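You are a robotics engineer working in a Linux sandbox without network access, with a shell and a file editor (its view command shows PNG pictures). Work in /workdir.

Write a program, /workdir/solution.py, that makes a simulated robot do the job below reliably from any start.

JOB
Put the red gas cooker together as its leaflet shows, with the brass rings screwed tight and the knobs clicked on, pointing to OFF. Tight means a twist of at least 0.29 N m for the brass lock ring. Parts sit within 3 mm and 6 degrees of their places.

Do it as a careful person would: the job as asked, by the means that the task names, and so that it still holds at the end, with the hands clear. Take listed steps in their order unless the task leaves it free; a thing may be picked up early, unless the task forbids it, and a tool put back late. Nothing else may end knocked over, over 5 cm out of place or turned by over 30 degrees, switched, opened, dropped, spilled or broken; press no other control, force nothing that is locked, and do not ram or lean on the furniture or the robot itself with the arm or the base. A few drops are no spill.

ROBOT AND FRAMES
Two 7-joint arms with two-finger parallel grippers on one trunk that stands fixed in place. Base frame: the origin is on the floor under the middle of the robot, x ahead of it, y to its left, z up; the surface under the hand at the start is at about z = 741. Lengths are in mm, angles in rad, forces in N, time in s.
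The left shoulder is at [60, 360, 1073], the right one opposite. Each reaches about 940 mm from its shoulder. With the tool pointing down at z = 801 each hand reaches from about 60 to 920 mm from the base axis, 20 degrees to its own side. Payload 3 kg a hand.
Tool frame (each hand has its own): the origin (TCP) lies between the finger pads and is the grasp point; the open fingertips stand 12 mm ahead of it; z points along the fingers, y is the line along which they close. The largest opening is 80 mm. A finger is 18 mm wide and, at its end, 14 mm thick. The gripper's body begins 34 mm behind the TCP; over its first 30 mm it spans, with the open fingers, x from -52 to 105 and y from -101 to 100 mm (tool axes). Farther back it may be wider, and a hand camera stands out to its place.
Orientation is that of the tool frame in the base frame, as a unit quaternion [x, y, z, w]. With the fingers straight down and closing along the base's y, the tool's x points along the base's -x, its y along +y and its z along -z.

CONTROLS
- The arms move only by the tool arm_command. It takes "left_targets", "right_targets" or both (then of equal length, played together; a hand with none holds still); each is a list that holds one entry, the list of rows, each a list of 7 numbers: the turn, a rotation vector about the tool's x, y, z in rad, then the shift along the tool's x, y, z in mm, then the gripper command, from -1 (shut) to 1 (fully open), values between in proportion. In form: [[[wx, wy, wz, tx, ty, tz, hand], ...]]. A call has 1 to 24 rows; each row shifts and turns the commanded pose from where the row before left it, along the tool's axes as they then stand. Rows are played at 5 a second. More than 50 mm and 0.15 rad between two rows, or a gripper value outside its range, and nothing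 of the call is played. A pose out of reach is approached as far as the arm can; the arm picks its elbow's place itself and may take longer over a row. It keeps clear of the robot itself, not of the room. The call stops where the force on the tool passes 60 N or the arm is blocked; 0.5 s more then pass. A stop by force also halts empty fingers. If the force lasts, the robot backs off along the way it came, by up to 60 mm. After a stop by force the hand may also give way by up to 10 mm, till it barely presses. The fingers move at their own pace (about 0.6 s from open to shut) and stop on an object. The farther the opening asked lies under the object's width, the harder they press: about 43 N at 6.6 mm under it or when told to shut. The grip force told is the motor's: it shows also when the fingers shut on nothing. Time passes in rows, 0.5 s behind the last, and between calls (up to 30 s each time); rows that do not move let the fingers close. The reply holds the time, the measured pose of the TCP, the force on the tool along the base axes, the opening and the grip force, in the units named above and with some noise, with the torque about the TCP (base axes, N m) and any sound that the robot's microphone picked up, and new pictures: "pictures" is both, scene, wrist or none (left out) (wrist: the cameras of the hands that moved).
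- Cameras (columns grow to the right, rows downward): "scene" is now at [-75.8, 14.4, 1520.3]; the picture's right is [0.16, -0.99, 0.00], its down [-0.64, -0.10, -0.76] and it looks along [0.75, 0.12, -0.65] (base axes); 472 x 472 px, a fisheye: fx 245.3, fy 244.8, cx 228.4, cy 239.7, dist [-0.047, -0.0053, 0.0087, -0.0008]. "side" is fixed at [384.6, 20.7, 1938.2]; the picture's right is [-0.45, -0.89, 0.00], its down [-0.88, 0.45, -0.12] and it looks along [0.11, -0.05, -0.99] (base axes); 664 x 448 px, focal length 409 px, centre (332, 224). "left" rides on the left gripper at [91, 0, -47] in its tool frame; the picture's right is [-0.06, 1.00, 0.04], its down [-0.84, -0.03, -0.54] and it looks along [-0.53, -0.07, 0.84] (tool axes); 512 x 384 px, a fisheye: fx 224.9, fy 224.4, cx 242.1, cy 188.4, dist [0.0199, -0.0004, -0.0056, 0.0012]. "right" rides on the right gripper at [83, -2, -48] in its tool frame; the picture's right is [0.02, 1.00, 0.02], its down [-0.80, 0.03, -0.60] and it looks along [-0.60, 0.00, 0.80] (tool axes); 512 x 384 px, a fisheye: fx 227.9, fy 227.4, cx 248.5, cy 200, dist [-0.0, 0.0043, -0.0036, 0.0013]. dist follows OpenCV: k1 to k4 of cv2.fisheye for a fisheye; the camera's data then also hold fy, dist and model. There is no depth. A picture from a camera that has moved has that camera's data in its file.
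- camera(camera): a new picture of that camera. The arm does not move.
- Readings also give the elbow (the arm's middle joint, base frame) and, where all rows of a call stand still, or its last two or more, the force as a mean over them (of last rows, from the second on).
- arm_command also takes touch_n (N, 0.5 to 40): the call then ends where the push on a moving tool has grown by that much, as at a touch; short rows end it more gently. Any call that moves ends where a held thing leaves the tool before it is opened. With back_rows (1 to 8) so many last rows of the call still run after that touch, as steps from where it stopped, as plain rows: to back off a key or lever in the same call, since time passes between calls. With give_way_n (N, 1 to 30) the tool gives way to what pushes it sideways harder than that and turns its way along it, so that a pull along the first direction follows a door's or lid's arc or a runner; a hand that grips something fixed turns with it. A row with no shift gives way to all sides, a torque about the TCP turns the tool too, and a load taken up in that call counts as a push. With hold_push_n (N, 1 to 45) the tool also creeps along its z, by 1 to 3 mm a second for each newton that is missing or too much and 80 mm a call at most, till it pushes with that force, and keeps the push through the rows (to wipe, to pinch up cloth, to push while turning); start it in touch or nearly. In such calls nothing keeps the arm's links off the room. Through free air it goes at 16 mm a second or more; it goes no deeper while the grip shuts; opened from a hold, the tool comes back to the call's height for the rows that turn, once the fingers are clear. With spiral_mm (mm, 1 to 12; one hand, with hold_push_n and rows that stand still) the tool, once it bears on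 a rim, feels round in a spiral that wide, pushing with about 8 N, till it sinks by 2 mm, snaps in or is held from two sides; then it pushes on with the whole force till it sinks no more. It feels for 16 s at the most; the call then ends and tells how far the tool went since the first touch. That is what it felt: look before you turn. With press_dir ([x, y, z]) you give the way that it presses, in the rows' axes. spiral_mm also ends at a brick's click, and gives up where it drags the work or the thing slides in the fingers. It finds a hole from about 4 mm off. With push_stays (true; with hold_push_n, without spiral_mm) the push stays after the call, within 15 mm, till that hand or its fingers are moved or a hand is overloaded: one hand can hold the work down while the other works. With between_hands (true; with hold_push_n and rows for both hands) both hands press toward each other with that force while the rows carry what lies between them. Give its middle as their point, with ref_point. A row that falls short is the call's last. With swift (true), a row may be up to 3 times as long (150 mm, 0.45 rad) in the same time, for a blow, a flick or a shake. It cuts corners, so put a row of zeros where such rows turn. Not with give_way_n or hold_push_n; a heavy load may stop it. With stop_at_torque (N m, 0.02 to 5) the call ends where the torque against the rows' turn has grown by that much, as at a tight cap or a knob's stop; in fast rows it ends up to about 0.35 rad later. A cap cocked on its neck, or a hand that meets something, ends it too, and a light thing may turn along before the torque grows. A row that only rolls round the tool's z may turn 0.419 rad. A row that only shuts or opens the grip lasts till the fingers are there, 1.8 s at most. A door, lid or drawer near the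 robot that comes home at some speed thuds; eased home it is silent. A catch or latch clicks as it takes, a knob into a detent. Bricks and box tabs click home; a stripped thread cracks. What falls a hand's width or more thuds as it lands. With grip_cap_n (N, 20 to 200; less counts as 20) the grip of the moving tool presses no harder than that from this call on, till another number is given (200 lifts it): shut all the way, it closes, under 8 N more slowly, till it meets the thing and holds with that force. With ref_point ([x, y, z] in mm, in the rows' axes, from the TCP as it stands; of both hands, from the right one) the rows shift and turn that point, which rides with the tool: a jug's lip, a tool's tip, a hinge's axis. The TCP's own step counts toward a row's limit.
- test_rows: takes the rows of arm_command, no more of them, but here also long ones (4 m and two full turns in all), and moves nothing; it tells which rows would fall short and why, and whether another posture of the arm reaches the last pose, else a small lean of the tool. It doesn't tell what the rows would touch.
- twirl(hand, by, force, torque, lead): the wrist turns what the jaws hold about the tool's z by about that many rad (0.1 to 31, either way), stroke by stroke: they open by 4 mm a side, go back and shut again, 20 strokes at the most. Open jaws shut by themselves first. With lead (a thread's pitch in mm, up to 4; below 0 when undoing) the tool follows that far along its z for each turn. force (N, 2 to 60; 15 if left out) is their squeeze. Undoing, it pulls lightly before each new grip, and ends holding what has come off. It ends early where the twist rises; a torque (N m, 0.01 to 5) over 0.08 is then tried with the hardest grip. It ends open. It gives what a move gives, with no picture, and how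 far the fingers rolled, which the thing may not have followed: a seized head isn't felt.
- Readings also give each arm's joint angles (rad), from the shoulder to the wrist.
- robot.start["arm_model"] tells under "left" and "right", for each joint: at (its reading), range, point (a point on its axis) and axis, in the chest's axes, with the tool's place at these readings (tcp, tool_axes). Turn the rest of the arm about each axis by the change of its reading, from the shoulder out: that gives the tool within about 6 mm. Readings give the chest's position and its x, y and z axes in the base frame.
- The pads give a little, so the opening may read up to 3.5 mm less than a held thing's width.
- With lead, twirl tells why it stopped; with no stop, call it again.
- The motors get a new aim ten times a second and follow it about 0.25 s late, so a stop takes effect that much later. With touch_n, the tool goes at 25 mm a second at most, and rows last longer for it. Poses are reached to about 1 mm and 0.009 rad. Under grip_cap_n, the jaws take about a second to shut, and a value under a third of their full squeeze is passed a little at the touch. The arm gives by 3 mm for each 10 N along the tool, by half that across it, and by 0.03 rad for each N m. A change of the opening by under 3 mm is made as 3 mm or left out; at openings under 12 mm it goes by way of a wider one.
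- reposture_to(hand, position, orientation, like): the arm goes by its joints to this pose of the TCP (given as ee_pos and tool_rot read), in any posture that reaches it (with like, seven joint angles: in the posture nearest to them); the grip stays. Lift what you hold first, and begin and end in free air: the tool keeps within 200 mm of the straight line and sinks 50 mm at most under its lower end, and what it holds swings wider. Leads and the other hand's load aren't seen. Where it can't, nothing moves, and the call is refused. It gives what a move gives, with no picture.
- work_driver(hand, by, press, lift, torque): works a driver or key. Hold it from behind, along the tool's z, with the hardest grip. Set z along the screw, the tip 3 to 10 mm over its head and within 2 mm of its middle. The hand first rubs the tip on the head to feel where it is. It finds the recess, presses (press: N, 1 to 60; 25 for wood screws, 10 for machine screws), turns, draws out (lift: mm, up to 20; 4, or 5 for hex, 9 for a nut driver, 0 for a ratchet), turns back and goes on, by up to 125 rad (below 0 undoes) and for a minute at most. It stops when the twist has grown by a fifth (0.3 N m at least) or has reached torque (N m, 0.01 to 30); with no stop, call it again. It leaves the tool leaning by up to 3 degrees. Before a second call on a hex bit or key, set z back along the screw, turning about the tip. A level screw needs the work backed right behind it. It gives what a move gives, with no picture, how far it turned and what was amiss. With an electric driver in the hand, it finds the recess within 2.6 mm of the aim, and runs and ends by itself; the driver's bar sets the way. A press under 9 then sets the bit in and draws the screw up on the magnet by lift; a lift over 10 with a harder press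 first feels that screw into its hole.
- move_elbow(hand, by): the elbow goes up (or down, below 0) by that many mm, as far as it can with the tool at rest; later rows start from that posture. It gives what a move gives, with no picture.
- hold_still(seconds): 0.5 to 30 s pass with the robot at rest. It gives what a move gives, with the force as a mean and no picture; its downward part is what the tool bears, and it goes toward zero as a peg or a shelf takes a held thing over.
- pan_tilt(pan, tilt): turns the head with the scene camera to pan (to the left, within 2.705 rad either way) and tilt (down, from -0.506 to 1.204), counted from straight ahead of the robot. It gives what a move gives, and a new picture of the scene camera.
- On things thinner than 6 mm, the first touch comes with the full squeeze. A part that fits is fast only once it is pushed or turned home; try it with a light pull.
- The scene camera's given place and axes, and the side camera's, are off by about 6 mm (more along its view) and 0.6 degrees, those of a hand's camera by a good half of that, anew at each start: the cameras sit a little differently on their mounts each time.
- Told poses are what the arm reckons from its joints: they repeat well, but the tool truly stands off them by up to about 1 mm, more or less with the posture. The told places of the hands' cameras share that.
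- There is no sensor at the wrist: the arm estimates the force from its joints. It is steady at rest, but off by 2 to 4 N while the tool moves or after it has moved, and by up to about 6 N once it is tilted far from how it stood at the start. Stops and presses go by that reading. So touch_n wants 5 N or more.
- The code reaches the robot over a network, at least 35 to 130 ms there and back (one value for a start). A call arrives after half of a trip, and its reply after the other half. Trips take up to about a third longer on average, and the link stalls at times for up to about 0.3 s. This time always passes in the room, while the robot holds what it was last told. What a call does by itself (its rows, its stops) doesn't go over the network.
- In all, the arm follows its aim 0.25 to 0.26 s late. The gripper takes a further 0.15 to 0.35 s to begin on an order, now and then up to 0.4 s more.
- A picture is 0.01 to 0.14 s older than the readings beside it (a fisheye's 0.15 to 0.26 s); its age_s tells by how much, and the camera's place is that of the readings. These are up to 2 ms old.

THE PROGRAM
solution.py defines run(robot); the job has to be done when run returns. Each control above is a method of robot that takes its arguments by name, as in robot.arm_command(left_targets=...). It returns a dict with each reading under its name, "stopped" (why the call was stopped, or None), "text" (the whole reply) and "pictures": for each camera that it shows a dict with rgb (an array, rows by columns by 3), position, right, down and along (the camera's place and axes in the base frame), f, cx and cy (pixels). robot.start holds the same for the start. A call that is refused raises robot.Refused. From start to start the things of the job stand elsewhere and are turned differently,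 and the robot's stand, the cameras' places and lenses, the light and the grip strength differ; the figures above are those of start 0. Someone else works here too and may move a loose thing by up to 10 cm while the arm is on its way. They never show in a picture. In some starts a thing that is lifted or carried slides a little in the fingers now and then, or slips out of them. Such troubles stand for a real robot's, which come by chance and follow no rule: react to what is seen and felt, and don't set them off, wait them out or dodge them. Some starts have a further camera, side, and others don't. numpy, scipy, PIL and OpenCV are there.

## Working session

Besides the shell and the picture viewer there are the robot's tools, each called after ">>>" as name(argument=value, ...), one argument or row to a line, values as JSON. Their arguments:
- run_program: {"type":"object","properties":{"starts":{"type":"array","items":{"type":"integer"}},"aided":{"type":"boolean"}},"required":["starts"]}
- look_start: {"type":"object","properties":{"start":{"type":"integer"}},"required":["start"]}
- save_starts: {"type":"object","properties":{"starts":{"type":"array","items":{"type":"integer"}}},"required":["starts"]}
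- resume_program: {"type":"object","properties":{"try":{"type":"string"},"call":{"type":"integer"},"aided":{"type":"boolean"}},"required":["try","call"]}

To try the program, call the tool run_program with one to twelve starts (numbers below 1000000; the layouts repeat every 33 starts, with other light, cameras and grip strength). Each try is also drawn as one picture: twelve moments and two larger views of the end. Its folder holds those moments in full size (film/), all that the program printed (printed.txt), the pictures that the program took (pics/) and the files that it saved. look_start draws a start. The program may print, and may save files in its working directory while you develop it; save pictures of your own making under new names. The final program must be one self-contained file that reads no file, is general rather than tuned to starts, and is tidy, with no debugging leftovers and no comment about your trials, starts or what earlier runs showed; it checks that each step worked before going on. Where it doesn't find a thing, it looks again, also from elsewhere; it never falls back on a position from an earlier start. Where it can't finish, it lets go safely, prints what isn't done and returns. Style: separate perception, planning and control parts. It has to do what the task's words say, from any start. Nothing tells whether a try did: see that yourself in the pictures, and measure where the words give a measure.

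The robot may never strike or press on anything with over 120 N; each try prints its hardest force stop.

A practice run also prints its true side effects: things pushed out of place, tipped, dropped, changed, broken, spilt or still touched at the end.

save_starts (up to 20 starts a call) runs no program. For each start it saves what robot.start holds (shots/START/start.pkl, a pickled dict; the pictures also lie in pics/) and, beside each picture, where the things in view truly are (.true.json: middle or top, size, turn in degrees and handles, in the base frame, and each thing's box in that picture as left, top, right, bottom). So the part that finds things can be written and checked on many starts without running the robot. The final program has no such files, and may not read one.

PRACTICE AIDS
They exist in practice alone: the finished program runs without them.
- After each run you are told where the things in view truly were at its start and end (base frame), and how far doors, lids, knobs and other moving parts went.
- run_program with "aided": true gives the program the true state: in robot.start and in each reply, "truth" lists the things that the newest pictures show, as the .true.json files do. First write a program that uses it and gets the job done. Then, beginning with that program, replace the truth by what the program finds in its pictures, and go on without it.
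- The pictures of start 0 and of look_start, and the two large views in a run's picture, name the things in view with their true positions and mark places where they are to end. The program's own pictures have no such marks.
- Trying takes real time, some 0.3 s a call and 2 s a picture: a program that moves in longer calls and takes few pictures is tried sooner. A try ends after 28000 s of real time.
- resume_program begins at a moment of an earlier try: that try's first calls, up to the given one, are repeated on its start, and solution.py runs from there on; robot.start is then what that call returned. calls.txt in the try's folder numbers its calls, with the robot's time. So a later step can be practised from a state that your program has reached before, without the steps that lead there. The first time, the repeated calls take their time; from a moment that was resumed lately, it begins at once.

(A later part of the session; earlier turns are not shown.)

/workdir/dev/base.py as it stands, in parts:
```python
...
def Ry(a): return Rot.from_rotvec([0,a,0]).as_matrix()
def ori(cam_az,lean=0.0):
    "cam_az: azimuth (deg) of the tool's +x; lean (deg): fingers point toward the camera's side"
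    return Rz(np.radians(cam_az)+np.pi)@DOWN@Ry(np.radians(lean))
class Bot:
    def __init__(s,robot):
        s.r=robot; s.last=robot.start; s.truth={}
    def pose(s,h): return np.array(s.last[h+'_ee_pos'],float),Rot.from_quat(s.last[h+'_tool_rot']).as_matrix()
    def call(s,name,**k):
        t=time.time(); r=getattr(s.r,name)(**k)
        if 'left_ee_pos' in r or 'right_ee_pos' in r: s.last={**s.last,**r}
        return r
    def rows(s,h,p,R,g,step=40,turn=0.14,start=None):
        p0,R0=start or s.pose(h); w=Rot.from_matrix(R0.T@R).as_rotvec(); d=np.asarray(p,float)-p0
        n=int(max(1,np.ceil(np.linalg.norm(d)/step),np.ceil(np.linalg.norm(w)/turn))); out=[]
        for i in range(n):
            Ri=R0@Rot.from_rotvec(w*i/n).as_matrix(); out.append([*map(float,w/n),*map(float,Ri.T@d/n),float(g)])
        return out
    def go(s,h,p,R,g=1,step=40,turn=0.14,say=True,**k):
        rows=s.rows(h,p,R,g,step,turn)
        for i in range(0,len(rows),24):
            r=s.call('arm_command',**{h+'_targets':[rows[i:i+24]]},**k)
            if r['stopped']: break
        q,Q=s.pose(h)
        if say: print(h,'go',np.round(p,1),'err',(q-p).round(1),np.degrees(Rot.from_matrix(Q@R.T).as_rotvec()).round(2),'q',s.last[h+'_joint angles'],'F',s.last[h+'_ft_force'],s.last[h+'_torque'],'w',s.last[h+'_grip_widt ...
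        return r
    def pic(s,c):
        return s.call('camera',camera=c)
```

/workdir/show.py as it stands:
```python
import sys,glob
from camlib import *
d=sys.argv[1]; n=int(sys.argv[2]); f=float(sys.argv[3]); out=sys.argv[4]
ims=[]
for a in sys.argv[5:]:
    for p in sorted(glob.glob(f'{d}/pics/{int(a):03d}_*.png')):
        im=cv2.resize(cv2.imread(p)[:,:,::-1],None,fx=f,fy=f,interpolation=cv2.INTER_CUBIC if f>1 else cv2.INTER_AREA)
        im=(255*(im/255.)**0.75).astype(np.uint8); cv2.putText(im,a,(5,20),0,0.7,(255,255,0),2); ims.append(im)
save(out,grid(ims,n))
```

View /workdir/v/a.png

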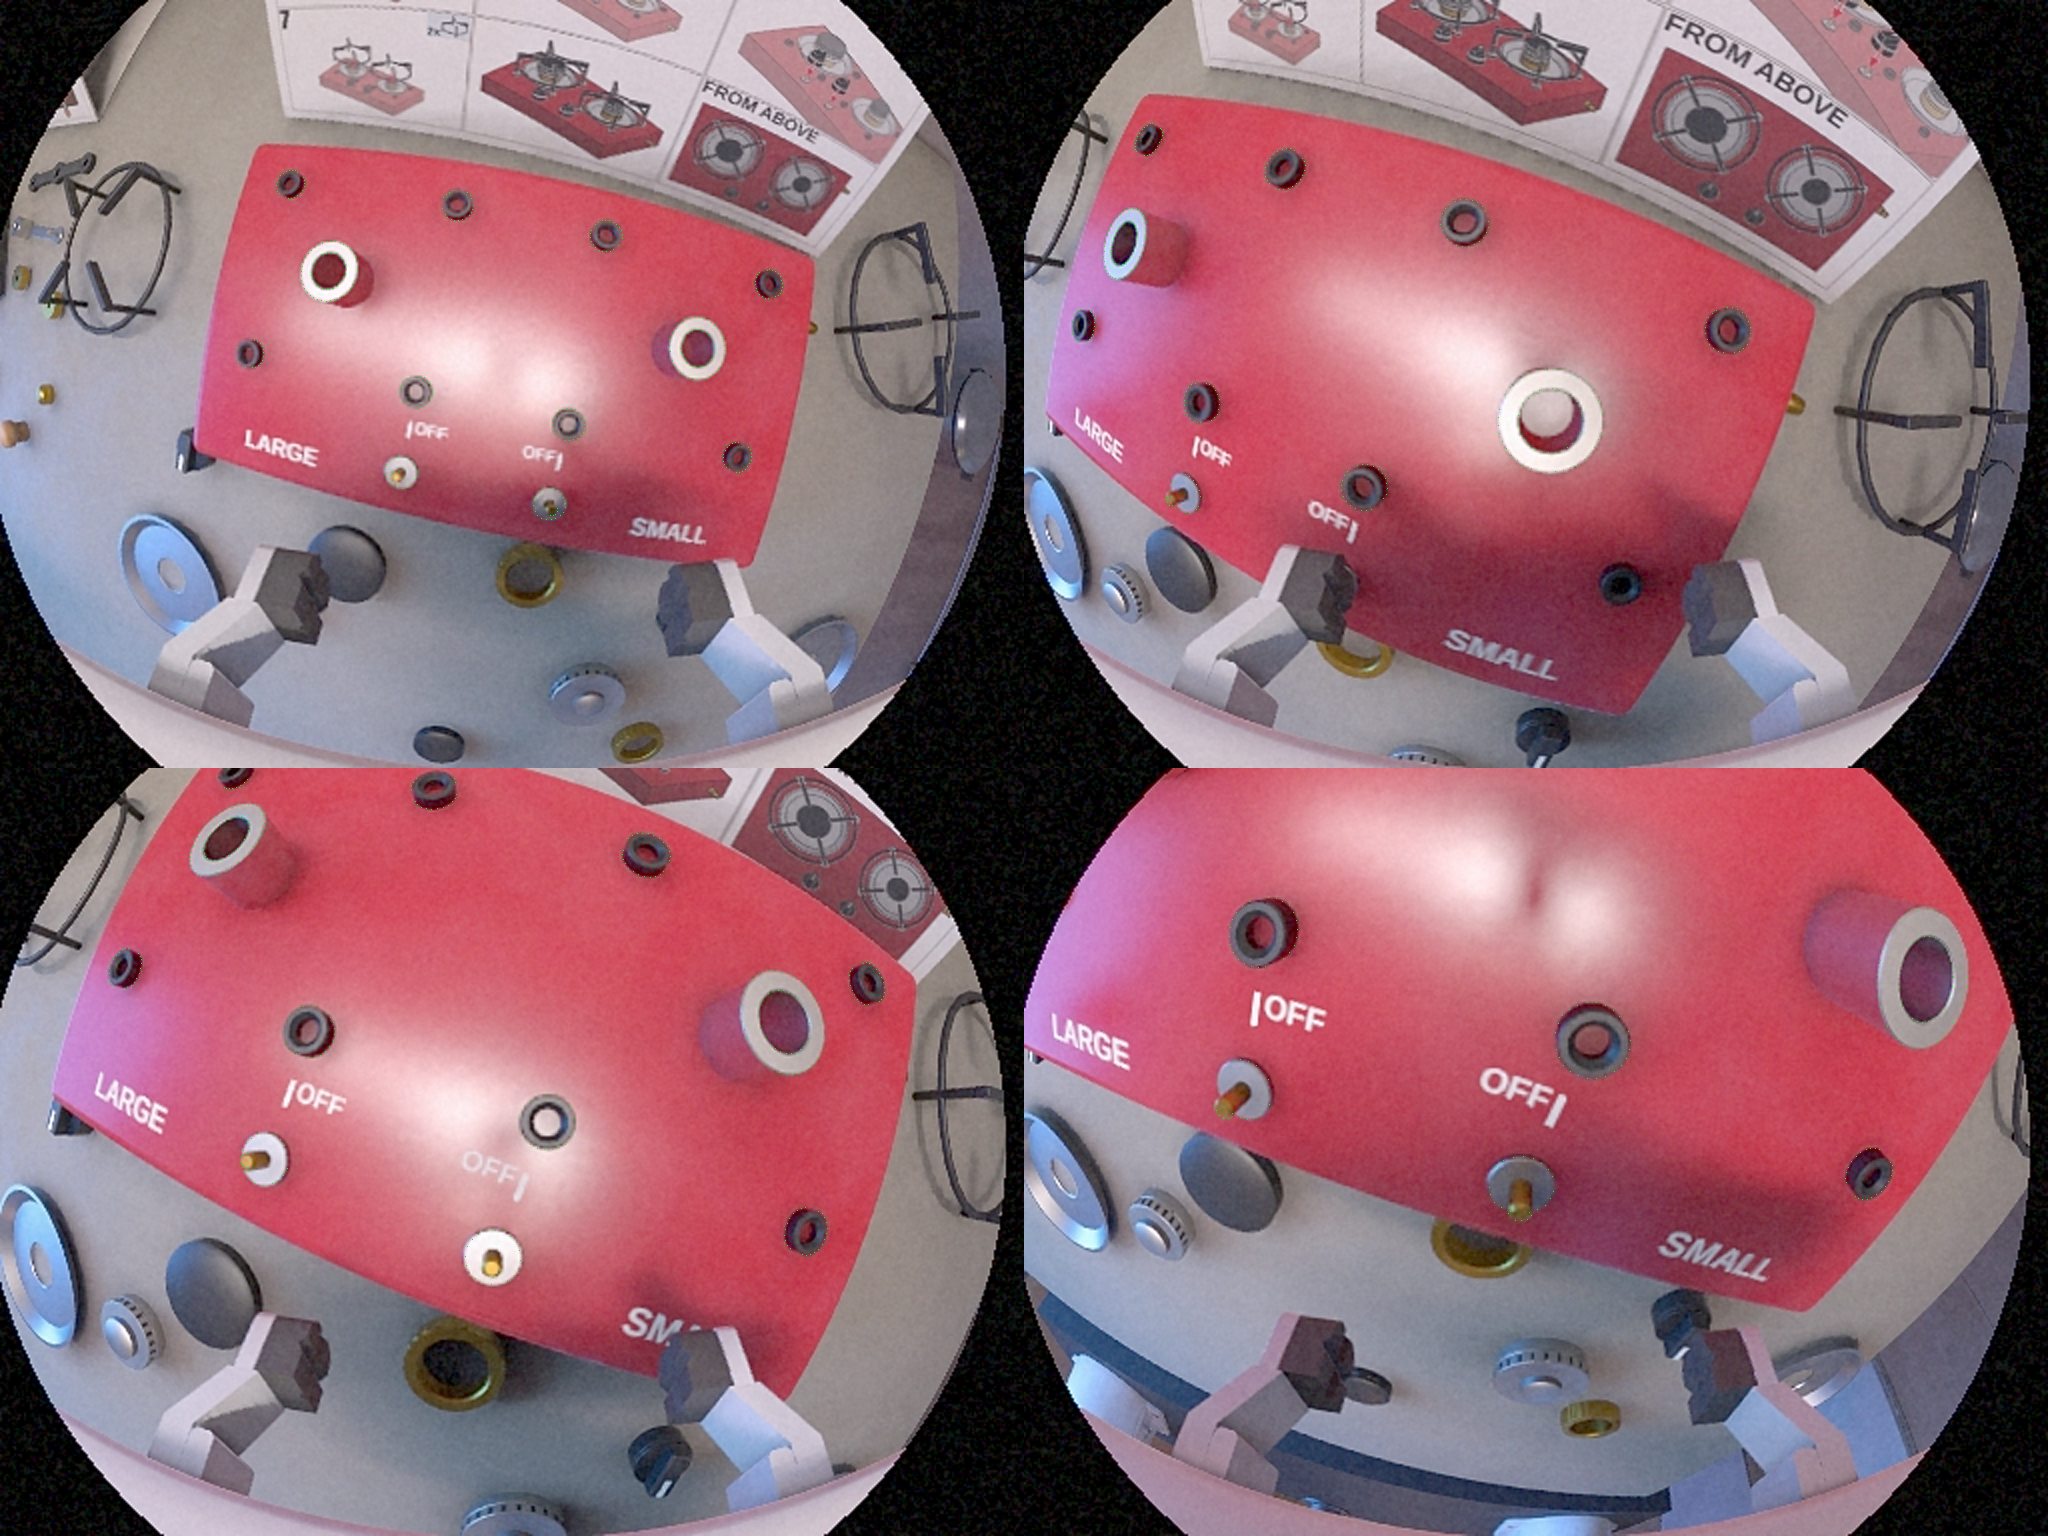

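```bash
cd /workdir; cat >> dev/base.py <<'E'
def g(w): return w/40-1
def tr(r,name): return [{k:t[k] for k in t if k not in('box','size','name')} for t in r.get('truth',[]) if name in t['name']]
E
cat dev/base.py > solution.py; cat >> solution.py <<'E'
def run(robot):
    b=Bot(robot); h='right'
    b.go('left',[520,200,1050],ori(200)); b.go('left',[520,150,950],ori(90,-55)); b.go('left',[558,-100,900],ori(90,-55))
    R=ori(270); p=np.array([450,-332.5,800.])
    b.go(h,p+[0,0,60],R,g(30))
    for i in range(4): b.go(h,p,R,g(30))
    for i in range(3):
        r=b.call('arm_command',right_targets=[[[0,0,0,0,0,0,g(30)]]]); print('zero',r['right_ee_pos'])
    for i in range(6):
        r=b.call('arm_command',right_targets=[[[0,0,0,0.3,0.3,0,g(30)]]]); print('tiny',r['right_ee_pos'])
    for i in range(6):
        r=b.call('arm_command',right_targets=[[[0,0,0,-0.3,-0.3,0,g(30)]]]); print('-tiny',r['right_ee_pos'])
    b.go(h,[450,-332.5,760],R,g(30)); r=b.go(h,[450,-332.5,745],R,g(30),step=1,touch_n=6); print(r['text'])
    for i in range(4):
        r=b.call('arm_command',right_targets=[[[0,0,0,0,0,-0.7*(i>0),g(30)]]]); print('up',r['right_ee_pos'],r['right_ft_force'])
    b.go(h,p,R,g(30))
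    c=np.array([558.1,-332.5,739.6])
    for tip,cap in [(4,20),(4,200),(7,20),(7,200),(9.5,200)]:
        p=c+[-53,0,12+tip]
        b.go(h,p+[0,0,30],R,g(30)); b.go(h,p,R,g(30),touch_n=8)
        r=b.call('arm_command',right_targets=[[[0,0,0,0,0,0,-1]]],grip_cap_n=cap); print('TIP',tip,cap,r['right_grip_width'],r['right_gripper_force'],r['right_ft_force'])
        print(tr(b.pic(h),'drip'))
        b.go(h,p+[0,0,60],R,-1,step=15); print(tr(b.pic(h),'drip')); b.pic('left')
        b.go(h,p+[0,-100,60],R,-1); b.go(h,p+[0,0,60],R,-1); b.call('hold_still',seconds=8); print(tr(b.pic(h),'drip'))
        b.go(h,p+[0,0,1],R,-1,touch_n=8)
        b.call('arm_command',right_targets=[[[0,0,0,0,0,0,g(30)]]]); b.go(h,p+[0,0,40],R,g(30))
        t=[t for t in tr(b.pic(h),'drip') if t['centre'][1]<0][0]; print(t); c[:2]=t['centre'][:2]
E
```

```text
(no output)
```

>>> run_program(
  starts=[2],
  aided=true,
)

```text
start 2: the program ran to its end; ended at 146 s after 105 calls; force stops 0; side effects: none; picture: runs/006_start2/film.png
truly, at the start (base frame, mm): gas cooker middle [779.0, -14.0, 782.0], turned -90.0 degrees; drip bowl middle [539.0, 236.0, 746.0], turned 119.0 degrees; large flame spreader middle [538.0, -119.0, 751.0], turned 77.0 degrees; large burner cover middle [613.0, 74.0, 745.0], turned 73.0 degrees; round pot stand middle [805.0, 328.0, 771.0], turned -87.0 degrees; drip bowl middle [558.0, -332.0, 746.0], turned 87.0 degrees; small flame spreader middle [557.0, 126.0, 751.0], turned -116.0 degrees; small burner cover middle [450.0, -17.0, 745.0], turned -108.0 degrees; round pot stand middle [873.0, -315.0, 771.0], turned 64.0 degrees; brass lock ring middle [480.0, -184.0, 746.0], turned 67.0 degrees; cooker knob middle [616.0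, -169.0, 753.0], turned 95.0 degrees; brass lock ring middle [637.0, -50.0, 746.0], turned -153.0 degrees; cooker knob middle [666.0, 205.0, 753.0], turned 83.0 degrees; brass dome middle [657.0, 427.0, 748.0], turned 114.0 degrees; wooden crank grip middle [602.0, 486.0, 760.0], turned 46.0 degrees; thumb nut middle [745.0, 428.0, 747.0], turned 100.0 degrees
truly, at the end (base frame, mm): gas cooker middle [779.0, -14.0, 782.0], turned -90.0 degrees; drip bowl middle [539.0, 236.0, 746.0], turned 119.0 degrees; large flame spreader middle [538.0, -119.0, 751.0], turned 77.0 degrees; large burner cover middle [613.0, 74.0, 745.0], turned 73.0 degrees; round pot stand middle [805.0, 328.0, 771.0], turned -87.0 degrees; drip bowl middle [651.0, -337.0, 746.0], turned 56.0 degrees; small flame spreader middle [557.0, 126.0, 751.0], turned -116.0 degrees; small burner cover middle [450.0, -17.0, 745.0], turned -108.0 degrees; round pot stand middle [873.0, -315.0, 771.0], turned 64.0 degrees; brass lock ring middle [480.0, -184.0, 746.0], turned 67.0 degrees; cooker knob middle [616.0, -169.0, 753.0], turned 95.0 degrees; brass lock ring middle [637.0, -50.0, 746.0], turned -153.0 degrees; cooker knob middle [666.0, 205.0, 753.0], turned 83.0 degrees
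 773.0], 'yaw': 62.0, 'tilt': 37, 'foot_top_z': [719.0, 827.0]}]
right go [ 568.  -339.   759.6] err [0.5 0.3 2. ] [-0.   -1.3  -0.16] q [-0.077, 0.508, 0.093, 2.337, -0.166, 0.279, -1.405] F [-2.6, -1.7, 8.8] [0.07, -0.73, 0.03] w 5.6 t 120.3 None
right go [ 568.  -339.   798.6] err [ 0.5 -1.2 -3.1] [0.   1.94 0.16] q [-0.115, 0.424, 0.138, 2.325, -0.134, 0.435, -1.438] F [0.2, -1.1, -0.3] [0.13, -0.06, 0.04] w 30.4 t 123.1 None
{'centre': [623.0, -338.0, 746.0], 'yaw': 56.0, 'tilt': 0, 'foot_top_z': [740.0, 753.0]}
right go [ 570.  -338.   791.1] err [-0.5  0.2 -0.2] [ 0.32 -0.    0.16] q [-0.112, 0.433, 0.134, 2.34, -0.141, 0.374, -1.433] F [-1.2, -0.3, 1.4] [0.14, -0.08, -0.03] w 30.4 t 124.0 None
right go [ 570.  -338.   761.1] err [ 0.6 -0.1 -0.2] [-0.16  0.    0.16] q [-0.084, 0.517, 0.103, 2.314, -0.175, 0.318, -1.403] F [-0.8, -0.4, 1.9] [-0.08, -0.02, 0.14] w 30.4 t 125.7 None
TIP 9.5 200 0.0 39.1 [-1.2, -0.8, 4.9]
[{'centre': [539.0, 236.0, 746.0], 'yaw': 119.0, 'tilt': 0, 'foot_top_z': [740.0, 753.0]}, {'centre': [635.0, -338.0, 757.0], 'yaw': 57.0, 'tilt': 14, 'foot_top_z': [731.0, 783.0]}]
right go [ 570.  -338.   821.1] err [-0.3  0.  -1.4] [-0.16  0.   -0.16] q [-0.122, 0.356, 0.15, 2.356, -0.133, 0.435, -1.429] F [0.0, -1.6, -0.2] [0.2, -0.12, -0.03] w 0.0 t 128.8 None
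[{'centre': [539.0, 236.0, 746.0], 'yaw': 119.0, 'tilt': 0, 'foot_top_z': [740.0, 753.0]}, {'centre': [635.0, -338.0, 746.0], 'yaw': 56.0, 'tilt': 0, 'foot_top_z': [740.0, 753.0]}]
right go [ 570.  -438.   821.1] err [ 1.   0.3 -0.6] [0.4  0.24 0.08] q [-0.298, 0.368, 0.134, 2.33, -0.096, 0.452, -1.658] F [-1.0, -0.8, 0.4] [-0.06, -0.27, 0.07] w 0.0 t 130.2 None
right go [ 570.  -338.   821.1] err [-0.1 -0.6  0.3] [-0.24  0.08  0.  ] q [-0.133, 0.354, 0.159, 2.354, -0.14, 0.442, -1.428] F [-1.0, -1.8, 0.9] [0.15, -0.22, -0.06] w 0.0 t 131.4 None
[{'centre': [539.0, 236.0, 746.0], 'yaw': 119.0, 'tilt': 0, 'foot_top_z': [740.0, 753.0]}, {'centre': [635.0, -338.0, 746.0], 'yaw': 56.0, 'tilt': 0, 'foot_top_z': [740.0, 753.0]}]
right go [ 570.  -338.   762.1] err [0.3 0.  2. ] [-0.08 -0.08  0.16] q [-0.103, 0.508, 0.119, 2.318, -0.188, 0.321, -1.391] F [-0.2, -0.6, 5.9] [0.05, -0.09, -0.04] w 0.0 t 143.0 None
right go [ 570.  -338.   801.1] err [-0.6 -0.3 -3.6] [-0.16  0.32  0.08] q [-0.127, 0.417, 0.15, 2.342, -0.164, 0.398, -1.41] F [0.7, 0.6, 0.5] [-0.06, -0.03, -0.08] w 30.0 t 145.6 None
{'centre': [651.0, -337.0, 746.0], 'yaw': 56.0, 'tilt': 0, 'foot_top_z': [740.0, 753.0]}
```

```bash
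cd /workdir; d=$(ls -d runs/* | tail -1); cat $d/printed.txt | sed 's/ q \[[^]]*\]//; s/{.centre.: \[539[^}]*}//' | grep -v "^left_\|chest\|head"
```

```text
left go [ 520  200 1050] err [-0.4  0.3  0.2] [ 0.27 -0.19  0.15] F [-0.3, 0.8, 0.7] [0.03, 0.07, -0.15] w 79.9 t 1.4 None
left go [520 150 950] err [-0.1 -0.6  0.2] [-0.38 -0.   -0.18] F [-1.3, 1.3, 3.0] [0.22, 0.1, 0.08] w 79.9 t 5.0 None
left go [ 558 -100  900] err [-0.2  0.4  0. ] [0.38 0.47 0.03] F [-1.2, 1.8, 2.7] [0.33, 0.17, -0.13] w 79.9 t 7.0 None
right go [ 450.  -332.5  860. ] err [-0.4  0.   0.1] [0.08 0.08 0.16] F [0.0, -0.2, 0.9] [0.05, 0.05, 0.01] w 30.4 t 9.9 None
right go [ 450.  -332.5  800. ] err [ 0.5 -0.1  0.5] [ 0.    0.16 -0.16] F [-1.3, 0.1, 0.6] [0.03, -0.23, -0.02] w 30.4 t 10.9 None
right go [ 450.  -332.5  800. ] err [ 0.5  0.  -0.5] [ 0.08 -0.41 -0.16] F [-1.5, 0.7, 1.1] [-0.13, -0.12, -0.05] w 30.4 t 11.7 None
right go [ 450.  -332.5  800. ] err [-0.8 -0.6  0.6] [ 0.08  0.08 -0.16] F [-1.4, 0.9, 0.9] [-0.04, -0.09, 0.06] w 30.4 t 12.5 None
right go [ 450.  -332.5  800. ] err [-0.1  0.5 -0.3] [-0.16  0.    0.16] F [-2.0, -0.1, 0.0] [0.07, -0.23, 0.06] w 30.4 t 13.4 None
zero [449.9, -331.8, 799.6]
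zero [449.9, -331.8, 799.6]
zero [449.9, -331.8, 799.6]
tiny [449.9, -331.8, 799.6]
tiny [449.9, -331.8, 799.6]
tiny [449.2, -332.9, 799.7]
tiny [449.3, -332.8, 799.7]
tiny [449.2, -332.8, 799.7]
tiny [448.4, -334.0, 799.8]
-tiny [448.4, -333.9, 799.8]
-tiny [449.2, -332.7, 799.7]
-tiny [449.2, -332.8, 799.7]
-tiny [449.2, -332.8, 799.7]
-tiny [449.7, -332.2, 799.7]
-tiny [449.8, -332.4, 799.8]
right go [ 450.  -332.5  760. ] err [0.6 0.5 0.2] [-0.24  0.08  0.16] F [-1.6, -0.1, 1.0] [0.04, -0.29, 0.06] w 30.4 t 25.9 None
right go [ 450.  -332.5  745. ] err [-0.1  0.1  6.9] [0.24 0.08 0.16] F [-0.3, -0.7, 1.5] [-0.07, 0.17, -0.02] w 30.4 t 28.8 stopped in row 11 (right hand): the force on the tool changed by as much as was asked; the commanded pose now lies on the row's line, as far along as the tool got
clock: 28.8
right_ee_pos: [449.9, -332.4, 751.9]
right_tool_rot: [0.708, -0.706, -0.002, -0.001]
right_ft_force: [-0.3, -0.7, 1.5]
right_torque: [-0.07, 0.17, -0.02]
right_grip_width: 30.4
right_gripper_force: 0.1
right_joint angles: [0.023, 0.379, 0.026, 2.691, -0.079, 0.073, -1.449]
right_elbow: [253.0, -353.0, 1336.2]
right joints allow a turn about the tool's z of: [4.538, -2.967]
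stopped in row 11 (right hand): the force on the tool changed by as much as was asked; the commanded pose now lies on the row's line, as far along as the tool got
up [450.0, -332.4, 751.9] [-0.5, -0.6, 1.7]
up [450.0, -332.5, 751.9] [-0.4, -0.6, 1.6]
up [450.1, -332.6, 753.0] [-0.5, -0.2, 0.8]
up [450.5, -332.5, 754.0] [-0.2, -0.3, 0.3]
right go [ 450.  -332.5  800. ] err [-0.2  0.8  0. ] [-0.32 -0.16 -0.32] F [-0.9, 0.4, 0.6] [-0.19, -0.19, 0.15] w 30.4 t 32.9 None
right go [ 505.1 -332.5  785.6] err [ 0.2  0.2 -0.1] [ 0.16 -0.    0.32] F [-3.0, 0.0, 0.9] [0.02, -0.32, 0.01] w 30.4 t 33.9 None
right go [ 505.1 -332.5  755.6] err [-0.2 -0.1 -0.1] [-0.   -0.16 -0.08] F [0.0, 0.5, -0.6] [-0.01, -0.05, 0.05] w 30.4 t 35.9 None
TIP 4 20 11.2 19.6 [0.0, 0.0, 1.6]
[, {'centre': [557.0, -333.0, 747.0], 'yaw': 86.0, 'tilt': 0, 'foot_top_z': [739.0, 754.0]}]
right go [ 505.1 -332.5  815.6] err [ 0.2  0.  -1.4] [-0.24  0.08 -0.08] F [0.4, -0.6, -0.9] [0.09, -0.18, -0.14] w 0.0 t 39.9 stopped in row 4 (right hand): the held thing left the tool; the commanded pose is now the measured one
[, {'centre': [559.0, -333.0, 746.0], 'yaw': 86.0, 'tilt': 0, 'foot_top_z': [740.0, 753.0]}]
right go [ 505.1 -432.5  815.6] err [-0.1 -0.2 -0.6] [0.08 0.08 0.16] F [-0.1, -1.3, 0.1] [-0.07, -0.06, 0.11] w 0.0 t 41.2 None
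right go [ 505.1 -332.5  815.6] err [0.  0.1 0.8] [-0.24  0.08  0.  ] F [-1.1, -2.9, 1.7] [0.29, -0.12, -0.03] w 0.0 t 42.4 None
[, {'centre': [559.0, -333.0, 746.0], 'yaw': 86.0, 'tilt': 0, 'foot_top_z': [740.0, 753.0]}]
right go [ 505.1 -332.5  756.6] err [0.6 0.3 9.2] [0.   0.16 0.  ] F [-1.7, -1.3, 3.6] [0.13, -0.19, -0.06] w 0.0 t 54.1 stopped in row 2 (right hand): the force on the tool changed by as much as was asked; the commanded pose now lies on the row's line, as far along as the tool got
right go [ 505.1 -332.5  795.6] err [-0.9 -0.1 -0.5] [-0.   -0.32  0.  ] F [-1.1, -0.3, -0.8] [-0.14, -0.15, 0.03] w 30.0 t 56.0 None
{'centre': [561.0, -333.0, 746.0], 'yaw': 86.0, 'tilt': 0, 'foot_top_z': [740.0, 753.0]}
right go [ 508.  -333.   785.6] err [-0.1 -0.3  0.6] [0.   0.16 0.  ] F [-0.9, -1.4, 1.2] [-0.04, -0.08, 0.02] w 30.0 t 56.9 None
right go [ 508.  -333.   755.6] err [ 0.4  0.1 -0.1] [0.   0.16 0.  ] F [-1.0, -0.4, 1.7] [0.0, -0.22, 0.16] w 30.0 t 58.7 None
TIP 4 200 7.3 53.6 [-0.2, -0.4, 8.0]
[, {'centre': [564.0, -334.0, 746.0], 'yaw': 84.0, 'tilt': 0, 'foot_top_z': [740.0, 753.0]}]
right go [ 508.  -333.   815.6] err [ 0.4 -0.6 -2.3] [-0.08  0.57 -0.32] F [0.0, -1.2, 3.7] [-0.02, -0.35, 0.02] w 3.0 t 61.4 None
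[, {'centre': [552.0, -335.0, 771.0], 'yaw': 84.0, 'tilt': 32, 'foot_top_z': [731.0, 810.0]}]
right go [ 508.  -433.   815.6] err [-0.5  1.  -0.4] [ 0.16  0.16 -0.16] F [-1.6, -0.1, 3.5] [-0.16, -0.42, -0.12] w 2.6 t 62.7 None
right go [ 508.  -333.   815.6] err [-0.7 -1.1 -0.9] [-0.41  0.08  0.16] F [-1.1, -2.6, 2.7] [0.19, -0.37, -0.09] w 3.0 t 63.9 None
[, {'centre': [551.0, -333.0, 771.0], 'yaw': 84.0, 'tilt': 33, 'foot_top_z': [733.0, 809.0]}]
right go [ 508.  -333.   756.6] err [-0.5  0.6  8.6] [0.   0.81 0.16] F [0.2, -1.2, 1.0] [-0.01, -0.08, 0.06] w 0.0 t 74.9 stopped in row 2 (right hand): the held thing left the tool; the commanded pose is now the measured one
right go [ 508.  -333.   795.6] err [ 0.3 -0.3 -0.9] [0.08 0.24 0.16] F [0.0, -0.4, -0.3] [-0.06, -0.1, -0.01] w 30.0 t 77.1 None
{'centre': [620.0, -340.0, 746.0], 'yaw': 54.0, 'tilt': 0, 'foot_top_z': [740.0, 753.0]}
right go [ 567.  -340.   788.6] err [-0.1  0.1  1.4] [-0.08 -0.24 -0.32] F [-0.9, -1.1, 0.6] [0.06, -0.09, -0.08] w 30.0 t 78.5 None
right go [ 567.  -340.   758.6] err [0.4 0.4 0.5] [-0.08 -0.24  0.32] F [0.2, -0.6, 0.9] [0.18, -0.07, 0.04] w 30.0 t 80.3 None
TIP 7 20 6.3 29.9 [-0.5, -0.5, 4.6]
[, {'centre': [620.0, -338.0, 746.0], 'yaw': 56.0, 'tilt': 0, 'foot_top_z': [740.0, 753.0]}]
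right go [ 567.  -340.   818.6] err [-0.1 -0.7 -0.9] [ 0.    0.16 -0.16] F [-0.7, -0.7, 0.1] [0.06, -0.23, -0.03] w 2.3 t 84.6 None
[, {'centre': [608.0, -339.0, 773.0], 'yaw': 61.0, 'tilt': 36, 'foot_top_z': [719.0, 826.0]}]
right go [ 567.  -440.   818.6] err [ 0.2  0.5 -0.9] [ 0.08  0.24 -0.16] F [-0.8, 0.7, 0.0] [-0.05, -0.16, 0.02] w 2.3 t 86.0 None
right go [ 567.  -340.   818.6] err [-0.3 -0.7  0.6] [-0.08 -0.41  0.32] F [-0.9, -2.0, 1.5] [0.05, -0.19, -0.03] w 2.3 t 87.2 None
[, {'centre': [607.0, -339.0, 773.0], 'yaw': 62.0, 'tilt': 37, 'foot_top_z': [719.0, 828.0]}]
right go [ 567.  -340.   759.6] err [-0.1  0.   0.7] [-0.   -0.32 -0.32] F [-1.1, -2.2, 4.8] [0.12, -0.3, -0.06] w 6.3 t 98.8 None
right go [ 567.  -340.   798.6] err [ 0.5 -0.3 -0.4] [0.24 0.08 0.16] F [-1.9, -1.1, -0.5] [0.08, -0.37, 0.0] w 30.4 t 100.6 None
{'centre': [621.0, -339.0, 746.0], 'yaw': 56.0, 'tilt': 0, 'foot_top_z': [740.0, 753.0]}
right go [ 568.  -339.   788.6] err [-0.4 -0.1  0.6] [ 0.16 -0.    0.16] F [-1.7, -1.1, 1.8] [0.04, -0.17, 0.06] w 30.4 t 101.5 None
right go [ 568.  -339.   758.6] err [ 0.7  0.4 -0.2] [-0.16  0.   -0.32] F [-0.6, -2.6, 2.3] [0.01, -0.1, 0.16] w 30.4 t 103.3 None
TIP 7 200 5.9 53.9 [-0.1, -1.3, 4.0]
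[, {'centre': [623.0, -339.0, 747.0], 'yaw': 56.0, 'tilt': 0, 'foot_top_z': [739.0, 754.0]}]
right go [ 568.  -339.   818.6] err [-0.1 -0.4 -1.4] [0.   0.65 0.16] F [-0.5, -1.3, 1.2] [-0.02, -0.24, -0.08] w 1.7 t 106.1 None
[, {'centre': [609.0, -339.0, 772.0], 'yaw': 62.0, 'tilt': 35, 'foot_top_z': [719.0, 825.0]}]
right go [ 568.  -439.   818.6] err [-1.1  0.1 -0.7] [0.   0.32 0.  ] F [-0.1, -0.4, 0.6] [-0.04, 0.02, 0.04] w 1.7 t 107.5 None
right go [ 568.  -339.   818.6] err [1.  0.  0.6] [-0.   -0.16 -0.16] F [-0.6, -2.1, 1.1] [0.17, -0.21, 0.13] w 1.7 t 108.7 None
[, {'centre': [610.0, -338.0, 773.0], 'yaw': 62.0, 'tilt': 37, 'foot_top_z': [719.0, 827.0]}]
right go [ 568.  -339.   759.6] err [0.5 0.3 2. ] [-0.   -1.3  -0.16] F [-2.6, -1.7, 8.8] [0.07, -0.73, 0.03] w 5.6 t 120.3 None
right go [ 568.  -339.   798.6] err [ 0.5 -1.2 -3.1] [0.   1.94 0.16] F [0.2, -1.1, -0.3] [0.13, -0.06, 0.04] w 30.4 t 123.1 None
{'centre': [623.0, -338.0, 746.0], 'yaw': 56.0, 'tilt': 0, 'foot_top_z': [740.0, 753.0]}
right go [ 570.  -338.   791.1] err [-0.5  0.2 -0.2] [ 0.32 -0.    0.16] F [-1.2, -0.3, 1.4] [0.14, -0.08, -0.03] w 30.4 t 124.0 None
right go [ 570.  -338.   761.1] err [ 0.6 -0.1 -0.2] [-0.16  0.    0.16] F [-0.8, -0.4, 1.9] [-0.08, -0.02, 0.14] w 30.4 t 125.7 None
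TIP 9.5 200 0.0 39.1 [-1.2, -0.8, 4.9]
[, {'centre': [635.0, -338.0, 757.0], 'yaw': 57.0, 'tilt': 14, 'foot_top_z': [731.0, 783.0]}]
right go [ 570.  -338.   821.1] err [-0.3  0.  -1.4] [-0.16  0.   -0.16] F [0.0, -1.6, -0.2] [0.2, -0.12, -0.03] w 0.0 t 128.8 None
[, {'centre': [635.0, -338.0, 746.0], 'yaw': 56.0, 'tilt': 0, 'foot_top_z': [740.0, 753.0]}]
right go [ 570.  -438.   821.1] err [ 1.   0.3 -0.6] [0.4  0.24 0.08] F [-1.0, -0.8, 0.4] [-0.06, -0.27, 0.07] w 0.0 t 130.2 None
right go [ 570.  -338.   821.1] err [-0.1 -0.6  0.3] [-0.24  0.08  0.  ] F [-1.0, -1.8, 0.9] [0.15, -0.22, -0.06] w 0.0 t 131.4 None
[, {'centre': [635.0, -338.0, 746.0], 'yaw': 56.0, 'tilt': 0, 'foot_top_z': [740.0, 753.0]}]
right go [ 570.  -338.   762.1] err [0.3 0.  2. ] [-0.08 -0.08  0.16] F [-0.2, -0.6, 5.9] [0.05, -0.09, -0.04] w 0.0 t 143.0 None
right go [ 570.  -338.   801.1] err [-0.6 -0.3 -3.6] [-0.16  0.32  0.08] F [0.7, 0.6, 0.5] [-0.06, -0.03, -0.08] w 30.0 t 145.6 None
{'centre': [651.0, -337.0, 746.0], 'yaw': 56.0, 'tilt': 0, 'foot_top_z': [740.0, 753.0]}
```

```bash
cd /workdir; d=runs/006_start2; ls $d/pics/*.png | sed 's/.*\///' | tr '\n' ' '; L=$(ls $d/pics/*left.png | sed 's/.*\///; s/_.*//; s/^0*//' | sed -n '3,5p'| tr '\n' ' '); R=$(for i in $L; do echo $((i-1)); done); python3 show.py $d 3 1.25 v/a.png $L $R
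```

```text
000_left.png 000_right.png 000_scene.png 000_side.png 040_right.png 043_right.png 044_left.png 049_right.png 054_right.png 058_right.png 061_right.png 062_left.png 067_right.png 071_right.png 076_right.png 079_right.png 080_left.png 085_right.png 089_right.png 094_right.png 096_right.png 097_left.png 103_right.png 107_right.png 112_right.png 114_right.png 115_left.png 121_right.png 125_right.png 
```

View /workdir/v/a.png

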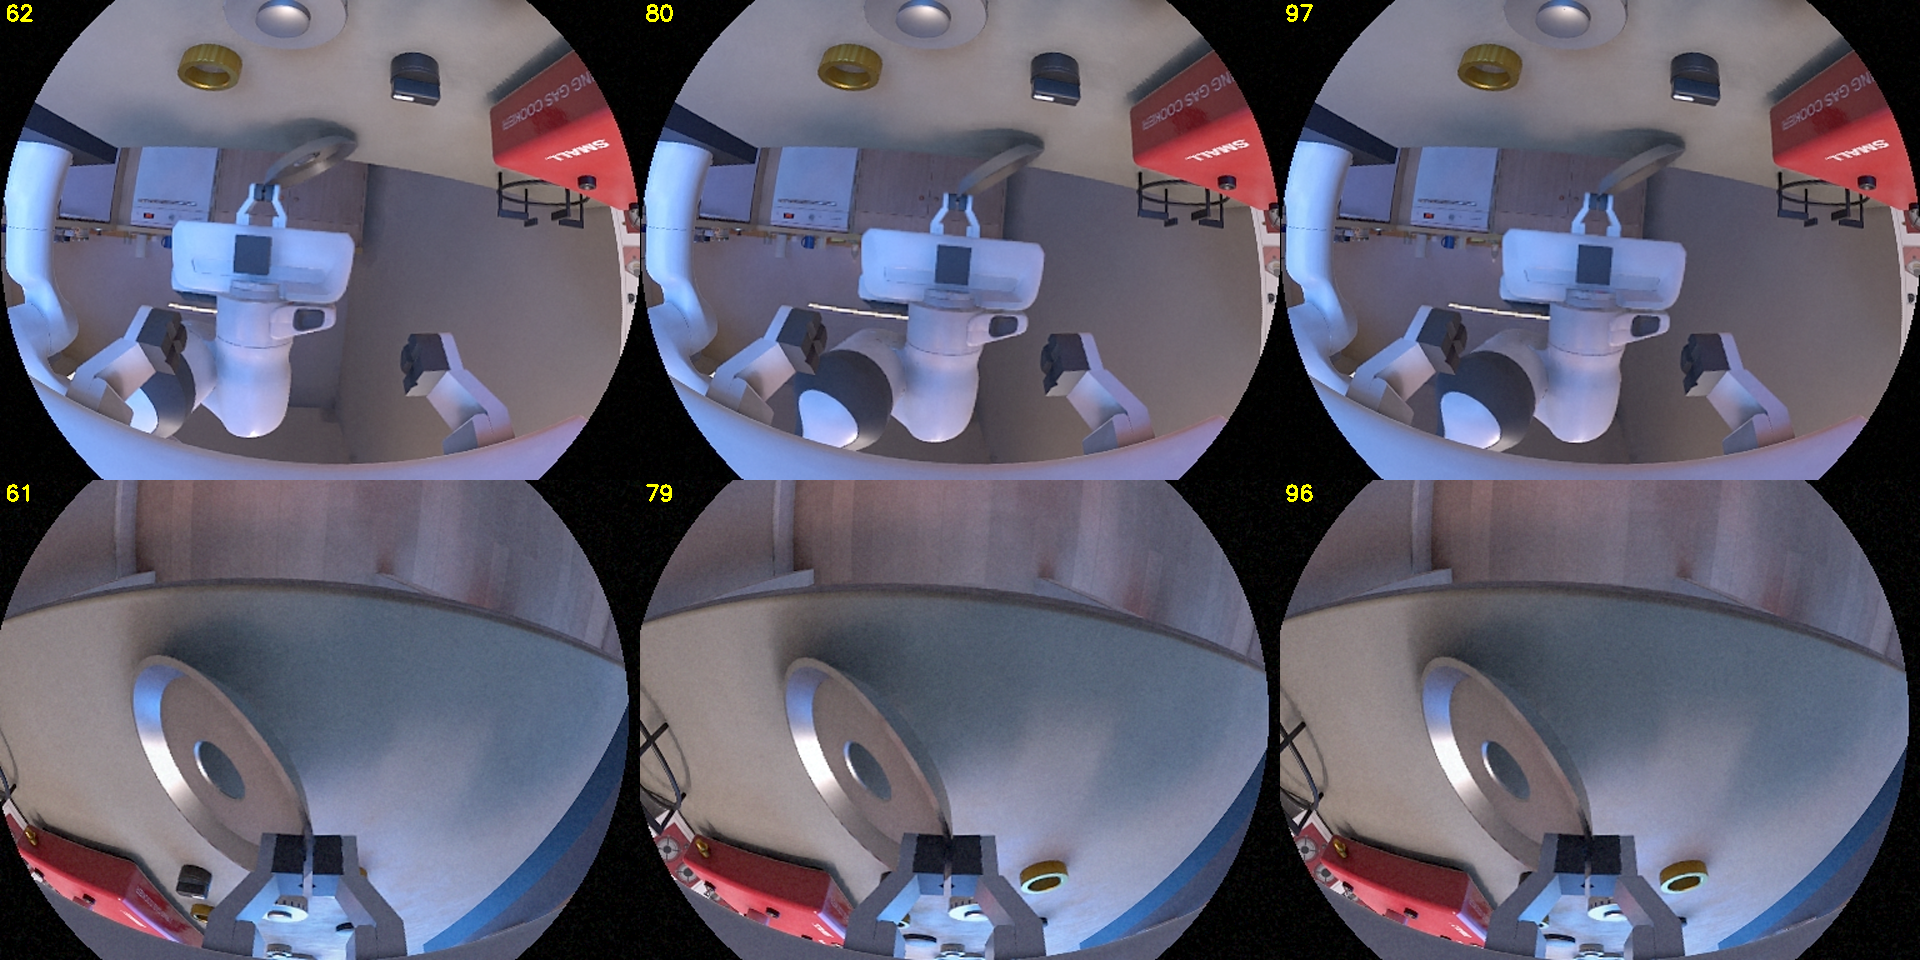

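```bash
cd /workdir; python3 - <<'E'
s=open('dev/base.py').read()
s=s.replace("s.r=robot; s.last=robot.start; s.truth={}","s.r=robot; s.last=robot.start; s.cmd={h:s.pose(h) for h in ('left','right')}")
s=s.replace("rows=s.rows(h,p,R,g,step,turn)","rows=s.rows(h,p,R,g,step,turn,s.cmd[h])")
s=s.replace("        q,Q=s.pose(h)\n","        q,Q=s.pose(h); s.cmd[h]=(q,Q) if r['stopped'] or 'hold_push_n' in k or 'give_way_n' in k else (np.array(p,float),R)\n")
s=s.replace("say=True","say=False").replace("if say:","if say or r['stopped']:").replace("'q',s.last[h+'_joint angles'],","")
s+='''
def Rv(v): return Rot.from_rotvec(v).as_matrix()
def near(r,name,p):
    T=tr(r,name); return min(T,key=lambda t:np.linalg.norm(np.array(t['centre'])-p)) if T else None
Z=np.array([0,0,1.])
'''
open('dev/base.py','w').write(s)
E
cat dev/base.py > solution.py; cat >> solution.py <<'E'
def run(robot):
    b=Bot(robot); h='right'
    c=np.array([558.1,-332.5,739.6])
    def pose(c,r,z,phi):
        R=Ry(-np.radians(phi))@ori(270); return c+[-r,0,z]-12.3*R[:,2],R
    def rep(tag):
        p,R=b.pose(h); t=near(b.pic(h),'drip',p); d=R.T@(np.array(t['centre'])-p)-[0,0,12.3]
        print('  ',tag,t,'in tool from tip',d.round(1),'dist',np.linalg.norm(d).round(1),'w',b.last['right_grip_width'],b.last['right_gripper_force'],b.last['right_ft_force'])
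    b.go(h,*pose(c,53,120,0),g(20))
    for phi,tip,cap,mode in [(0,6.5,200,'lift'),(12,6.3,200,'lift'),(12,6.3,200,'roll'),(5,4,200,'roll'),(20,8.6,200,'roll'),(12,6.3,25,'roll')]:
        r0=50.5+0.35*tip
        b.go(h,*pose(c,r0,tip+25,phi),g(17)); b.go(h,*pose(c,r0,tip,phi),g(17),touch_n=8)
        r=b.call('arm_command',right_targets=[[[0,0,0,0,0,0,-1]]],grip_cap_n=cap); print('TRY',phi,tip,cap,mode,r['right_grip_width'],r['right_gripper_force'],r['right_ft_force'])
        if mode=='roll':
            b.go(h,*pose(c,r0,9,26),-1,turn=0.04,say=True); b.go(h,*pose(c,r0,27,36),-1,step=3)
        else: b.go(h,*pose(c,r0-15,60,phi),-1,step=4,say=True)
        b.go(h,*pose(c,r0,90,37),-1,step=20); rep('up')
        b.go(h,*pose(c+[0,100,0],r0,110,37),-1); b.go(h,*pose(c,r0,90,37),-1); b.call('hold_still',seconds=10); rep('later')
        b.go(h,*pose(c,r0,30,36),-1); b.go(h,*pose(c,r0,13,26),-1,step=3)
        b.call('arm_command',right_targets=[[[0,0,0,0,0,0,g(16)]]]); b.go(h,*pose(c,r0+20,45,20),g(16))
        t=near(b.pic(h),'drip',c); print(t); c[:2]=t['centre'][:2]
E
```

```text
(no output)
```

>>> run_program(
  starts=[2],
  aided=true,
)

```text
start 2: the program ran to its end; ended at 172 s after 95 calls; force stops 0; side effects: none; picture: runs/007_start2/film.png
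truly, at the start (base frame, mm): gas cooker middle [779.0, -14.0, 782.0], turned -90.0 degrees; drip bowl middle [539.0, 236.0, 746.0], turned 119.0 degrees; large flame spreader middle [538.0, -119.0, 751.0], turned 77.0 degrees; large burner cover middle [613.0, 74.0, 745.0], turned 73.0 degrees; round pot stand middle [805.0, 328.0, 771.0], turned -87.0 degrees; drip bowl middle [558.0, -332.0, 746.0], turned 87.0 degrees; small flame spreader middle [557.0, 126.0, 751.0], turned -116.0 degrees; small burner cover middle [450.0, -17.0, 745.0], turned -108.0 degrees; round pot stand middle [873.0, -315.0, 771.0], turned 64.0 degrees; brass lock ring middle [480.0, -184.0, 746.0], turned 67.0 degrees; cooker knob middle [616.0, -169.0, 753.0], turned 95.0 degrees; brass lock ring middle [637.0, -50.0, 746.0], turned -153.0 degrees; cooker knob middle [666.0, 205.0, 753.0], turned 83.0 degrees; brass dome middle [657.0, 427.0, 748.0], turned 114.0 degrees; wooden crank grip middle [602.0, 486.0, 760.0], turned 46.0 degrees; thumb nut middle [745.0, 428.0, 747.0], turned 100.0 degrees
truly, at the end (base frame, mm): gas cooker middle [779.0, -14.0, 782.0], turned -90.0 degrees; drip bowl middle [539.0, 236.0, 746.0], turned 119.0 degrees; large flame spreader middle [538.0, -119.0, 751.0], turned 77.0 degrees; large burner cover middle [613.0, 74.0, 745.0], turned 73.0 degrees; round pot stand middle [805.0, 328.0, 771.0], turned -87.0 degrees; drip bowl middle [572.0, -333.0, 746.0], turned 79.0 degrees; small flame spreader middle [557.0, 126.0, 751.0], turned -116.0 degrees; small burner cover middle [450.0, -17.0, 745.0], turned -108.0 degrees; round pot stand middle [873.0, -315.0, 771.0], turned 64.0 degrees; brass lock ring middle [480.0, -184.0, 746.0], turned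 67.0 degrees; cooker knob middle [616.0, -169.0, 753.0], turned 95.0 degrees; brass lock ring middle [637.0, -50.0, 746.0], turned -153.0 degrees; cooker knob middle [666.0, 205.0, 753.0], turned 83.0 degrees; brass dome middle [657.0, 427.0, 748.0], turned 114.0 degrees; wooden crank grip middle [602.0, 486.0, 760.0], turned 46.0 degrees; thumb nut middle [745.0, 428.0, 747.0], turned 100.0 degrees
, 'yaw': 79.0, 'tilt': 0, 'foot_top_z': [740.0, 753.0]}
TRY 12 6.3 200 roll 5.3 53.9 [-1.3, 0.4, 6.3]
right go [ 507.9 -334.   759.7] err [ 1.3 -0.3  1.4] [-0.   -1.17  0.  ] F [0.0, -0.5, 4.4] [0.06, -0.41, -0.06] w 2.6 t 64.8 None
   up {'centre': [564.0, -334.0, 827.0], 'yaw': 79.0, 'tilt': 1, 'foot_top_z': [819.0, 836.0]} in tool from tip [ -0.4 -39.5  32.2] dist 51.0 w 2.0 54.1 [-1.5, -1.0, -1.1]
   later {'centre': [564.0, -334.0, 828.0], 'yaw': 79.0, 'tilt': 1, 'foot_top_z': [819.0, 836.0]} in tool from tip [ -0.3 -40.1  31.7] dist 51.1 w 2.0 53.9 [0.0, -0.5, -0.5]
{'centre': [567.0, -333.0, 746.0], 'yaw': 79.0, 'tilt': 0, 'foot_top_z': [740.0, 753.0]}
TRY 5 4 200 roll 7.9 54.2 [-1.6, -0.9, 6.6]
right go [ 509.7 -333.   759.7] err [1.8 0.2 1.6] [ 0.13 -1.07 -0.22] F [-0.3, -0.6, 6.4] [-0.05, -0.51, 0.09] w 2.6 t 92.8 None
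   up {'centre': [565.0, -333.0, 829.0], 'yaw': 79.0, 'tilt': 1, 'foot_top_z': [821.0, 837.0]} in tool from tip [  0.1 -39.7  29.8] dist 49.6 w 2.0 54.0 [-1.4, -0.2, -0.5]
   later {'centre': [565.0, -333.0, 829.0], 'yaw': 79.0, 'tilt': 1, 'foot_top_z': [821.0, 837.0]} in tool from tip [  0.2 -39.8  29.4] dist 49.5 w 2.0 53.4 [-0.9, -0.3, 0.7]
{'centre': [568.0, -333.0, 746.0], 'yaw': 79.0, 'tilt': 0, 'foot_top_z': [740.0, 753.0]}
TRY 20 8.6 200 roll 3.3 54.3 [-1.6, -1.2, 3.8]
right go [ 509.1 -333.   759.7] err [0.7 0.1 0.6] [-0.19 -0.66  0.12] F [-0.1, -2.2, 4.4] [0.08, -0.49, 0.11] w 2.6 t 119.4 None
   up {'centre': [566.0, -333.0, 825.0], 'yaw': 79.0, 'tilt': 3, 'foot_top_z': [814.0, 835.0]} in tool from tip [ -0.3 -38.8  34.4] dist 51.8 w 1.7 54.0 [-1.6, -2.0, -1.4]
   later {'centre': [567.0, -333.0, 825.0], 'yaw': 79.0, 'tilt': 3, 'foot_top_z': [814.0, 835.0]} in tool from tip [  0.4 -39.   34.8] dist 52.2 w 1.7 54.3 [-0.5, -0.2, 0.4]
{'centre': [572.0, -333.0, 746.0], 'yaw': 79.0, 'tilt': 0, 'foot_top_z': [740.0, 753.0]}
TRY 12 6.3 25 roll 5.9 26.9 [-0.6, -0.9, 3.9]
right go [ 513.9 -333.   759.7] err [ 1.2 -0.8  0.1] [ 0.18 -0.48 -0.04] F [-0.5, -0.6, 1.8] [-0.06, -0.18, 0.06] w 3.3 t 150.5 None
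   up {'centre': [570.0, -333.0, 828.0], 'yaw': 79.0, 'tilt': 1, 'foot_top_z': [819.0, 836.0]} in tool from tip [ -0.7 -39.7  31.1] dist 50.4 w 2.3 20.9 [-1.0, -1.0, -0.1]
   later {'centre': [570.0, -333.0, 827.0], 'yaw': 79.0, 'tilt': 2, 'foot_top_z': [818.0, 836.0]} in tool from tip [  0.  -39.3  31.5] dist 50.4 w 2.3 20.7 [-0.9, 0.0, 0.4]
{'centre': [572.0, -333.0, 746.0], 'yaw': 79.0, 'tilt': 0, 'foot_top_z': [740.0, 753.0]}
```

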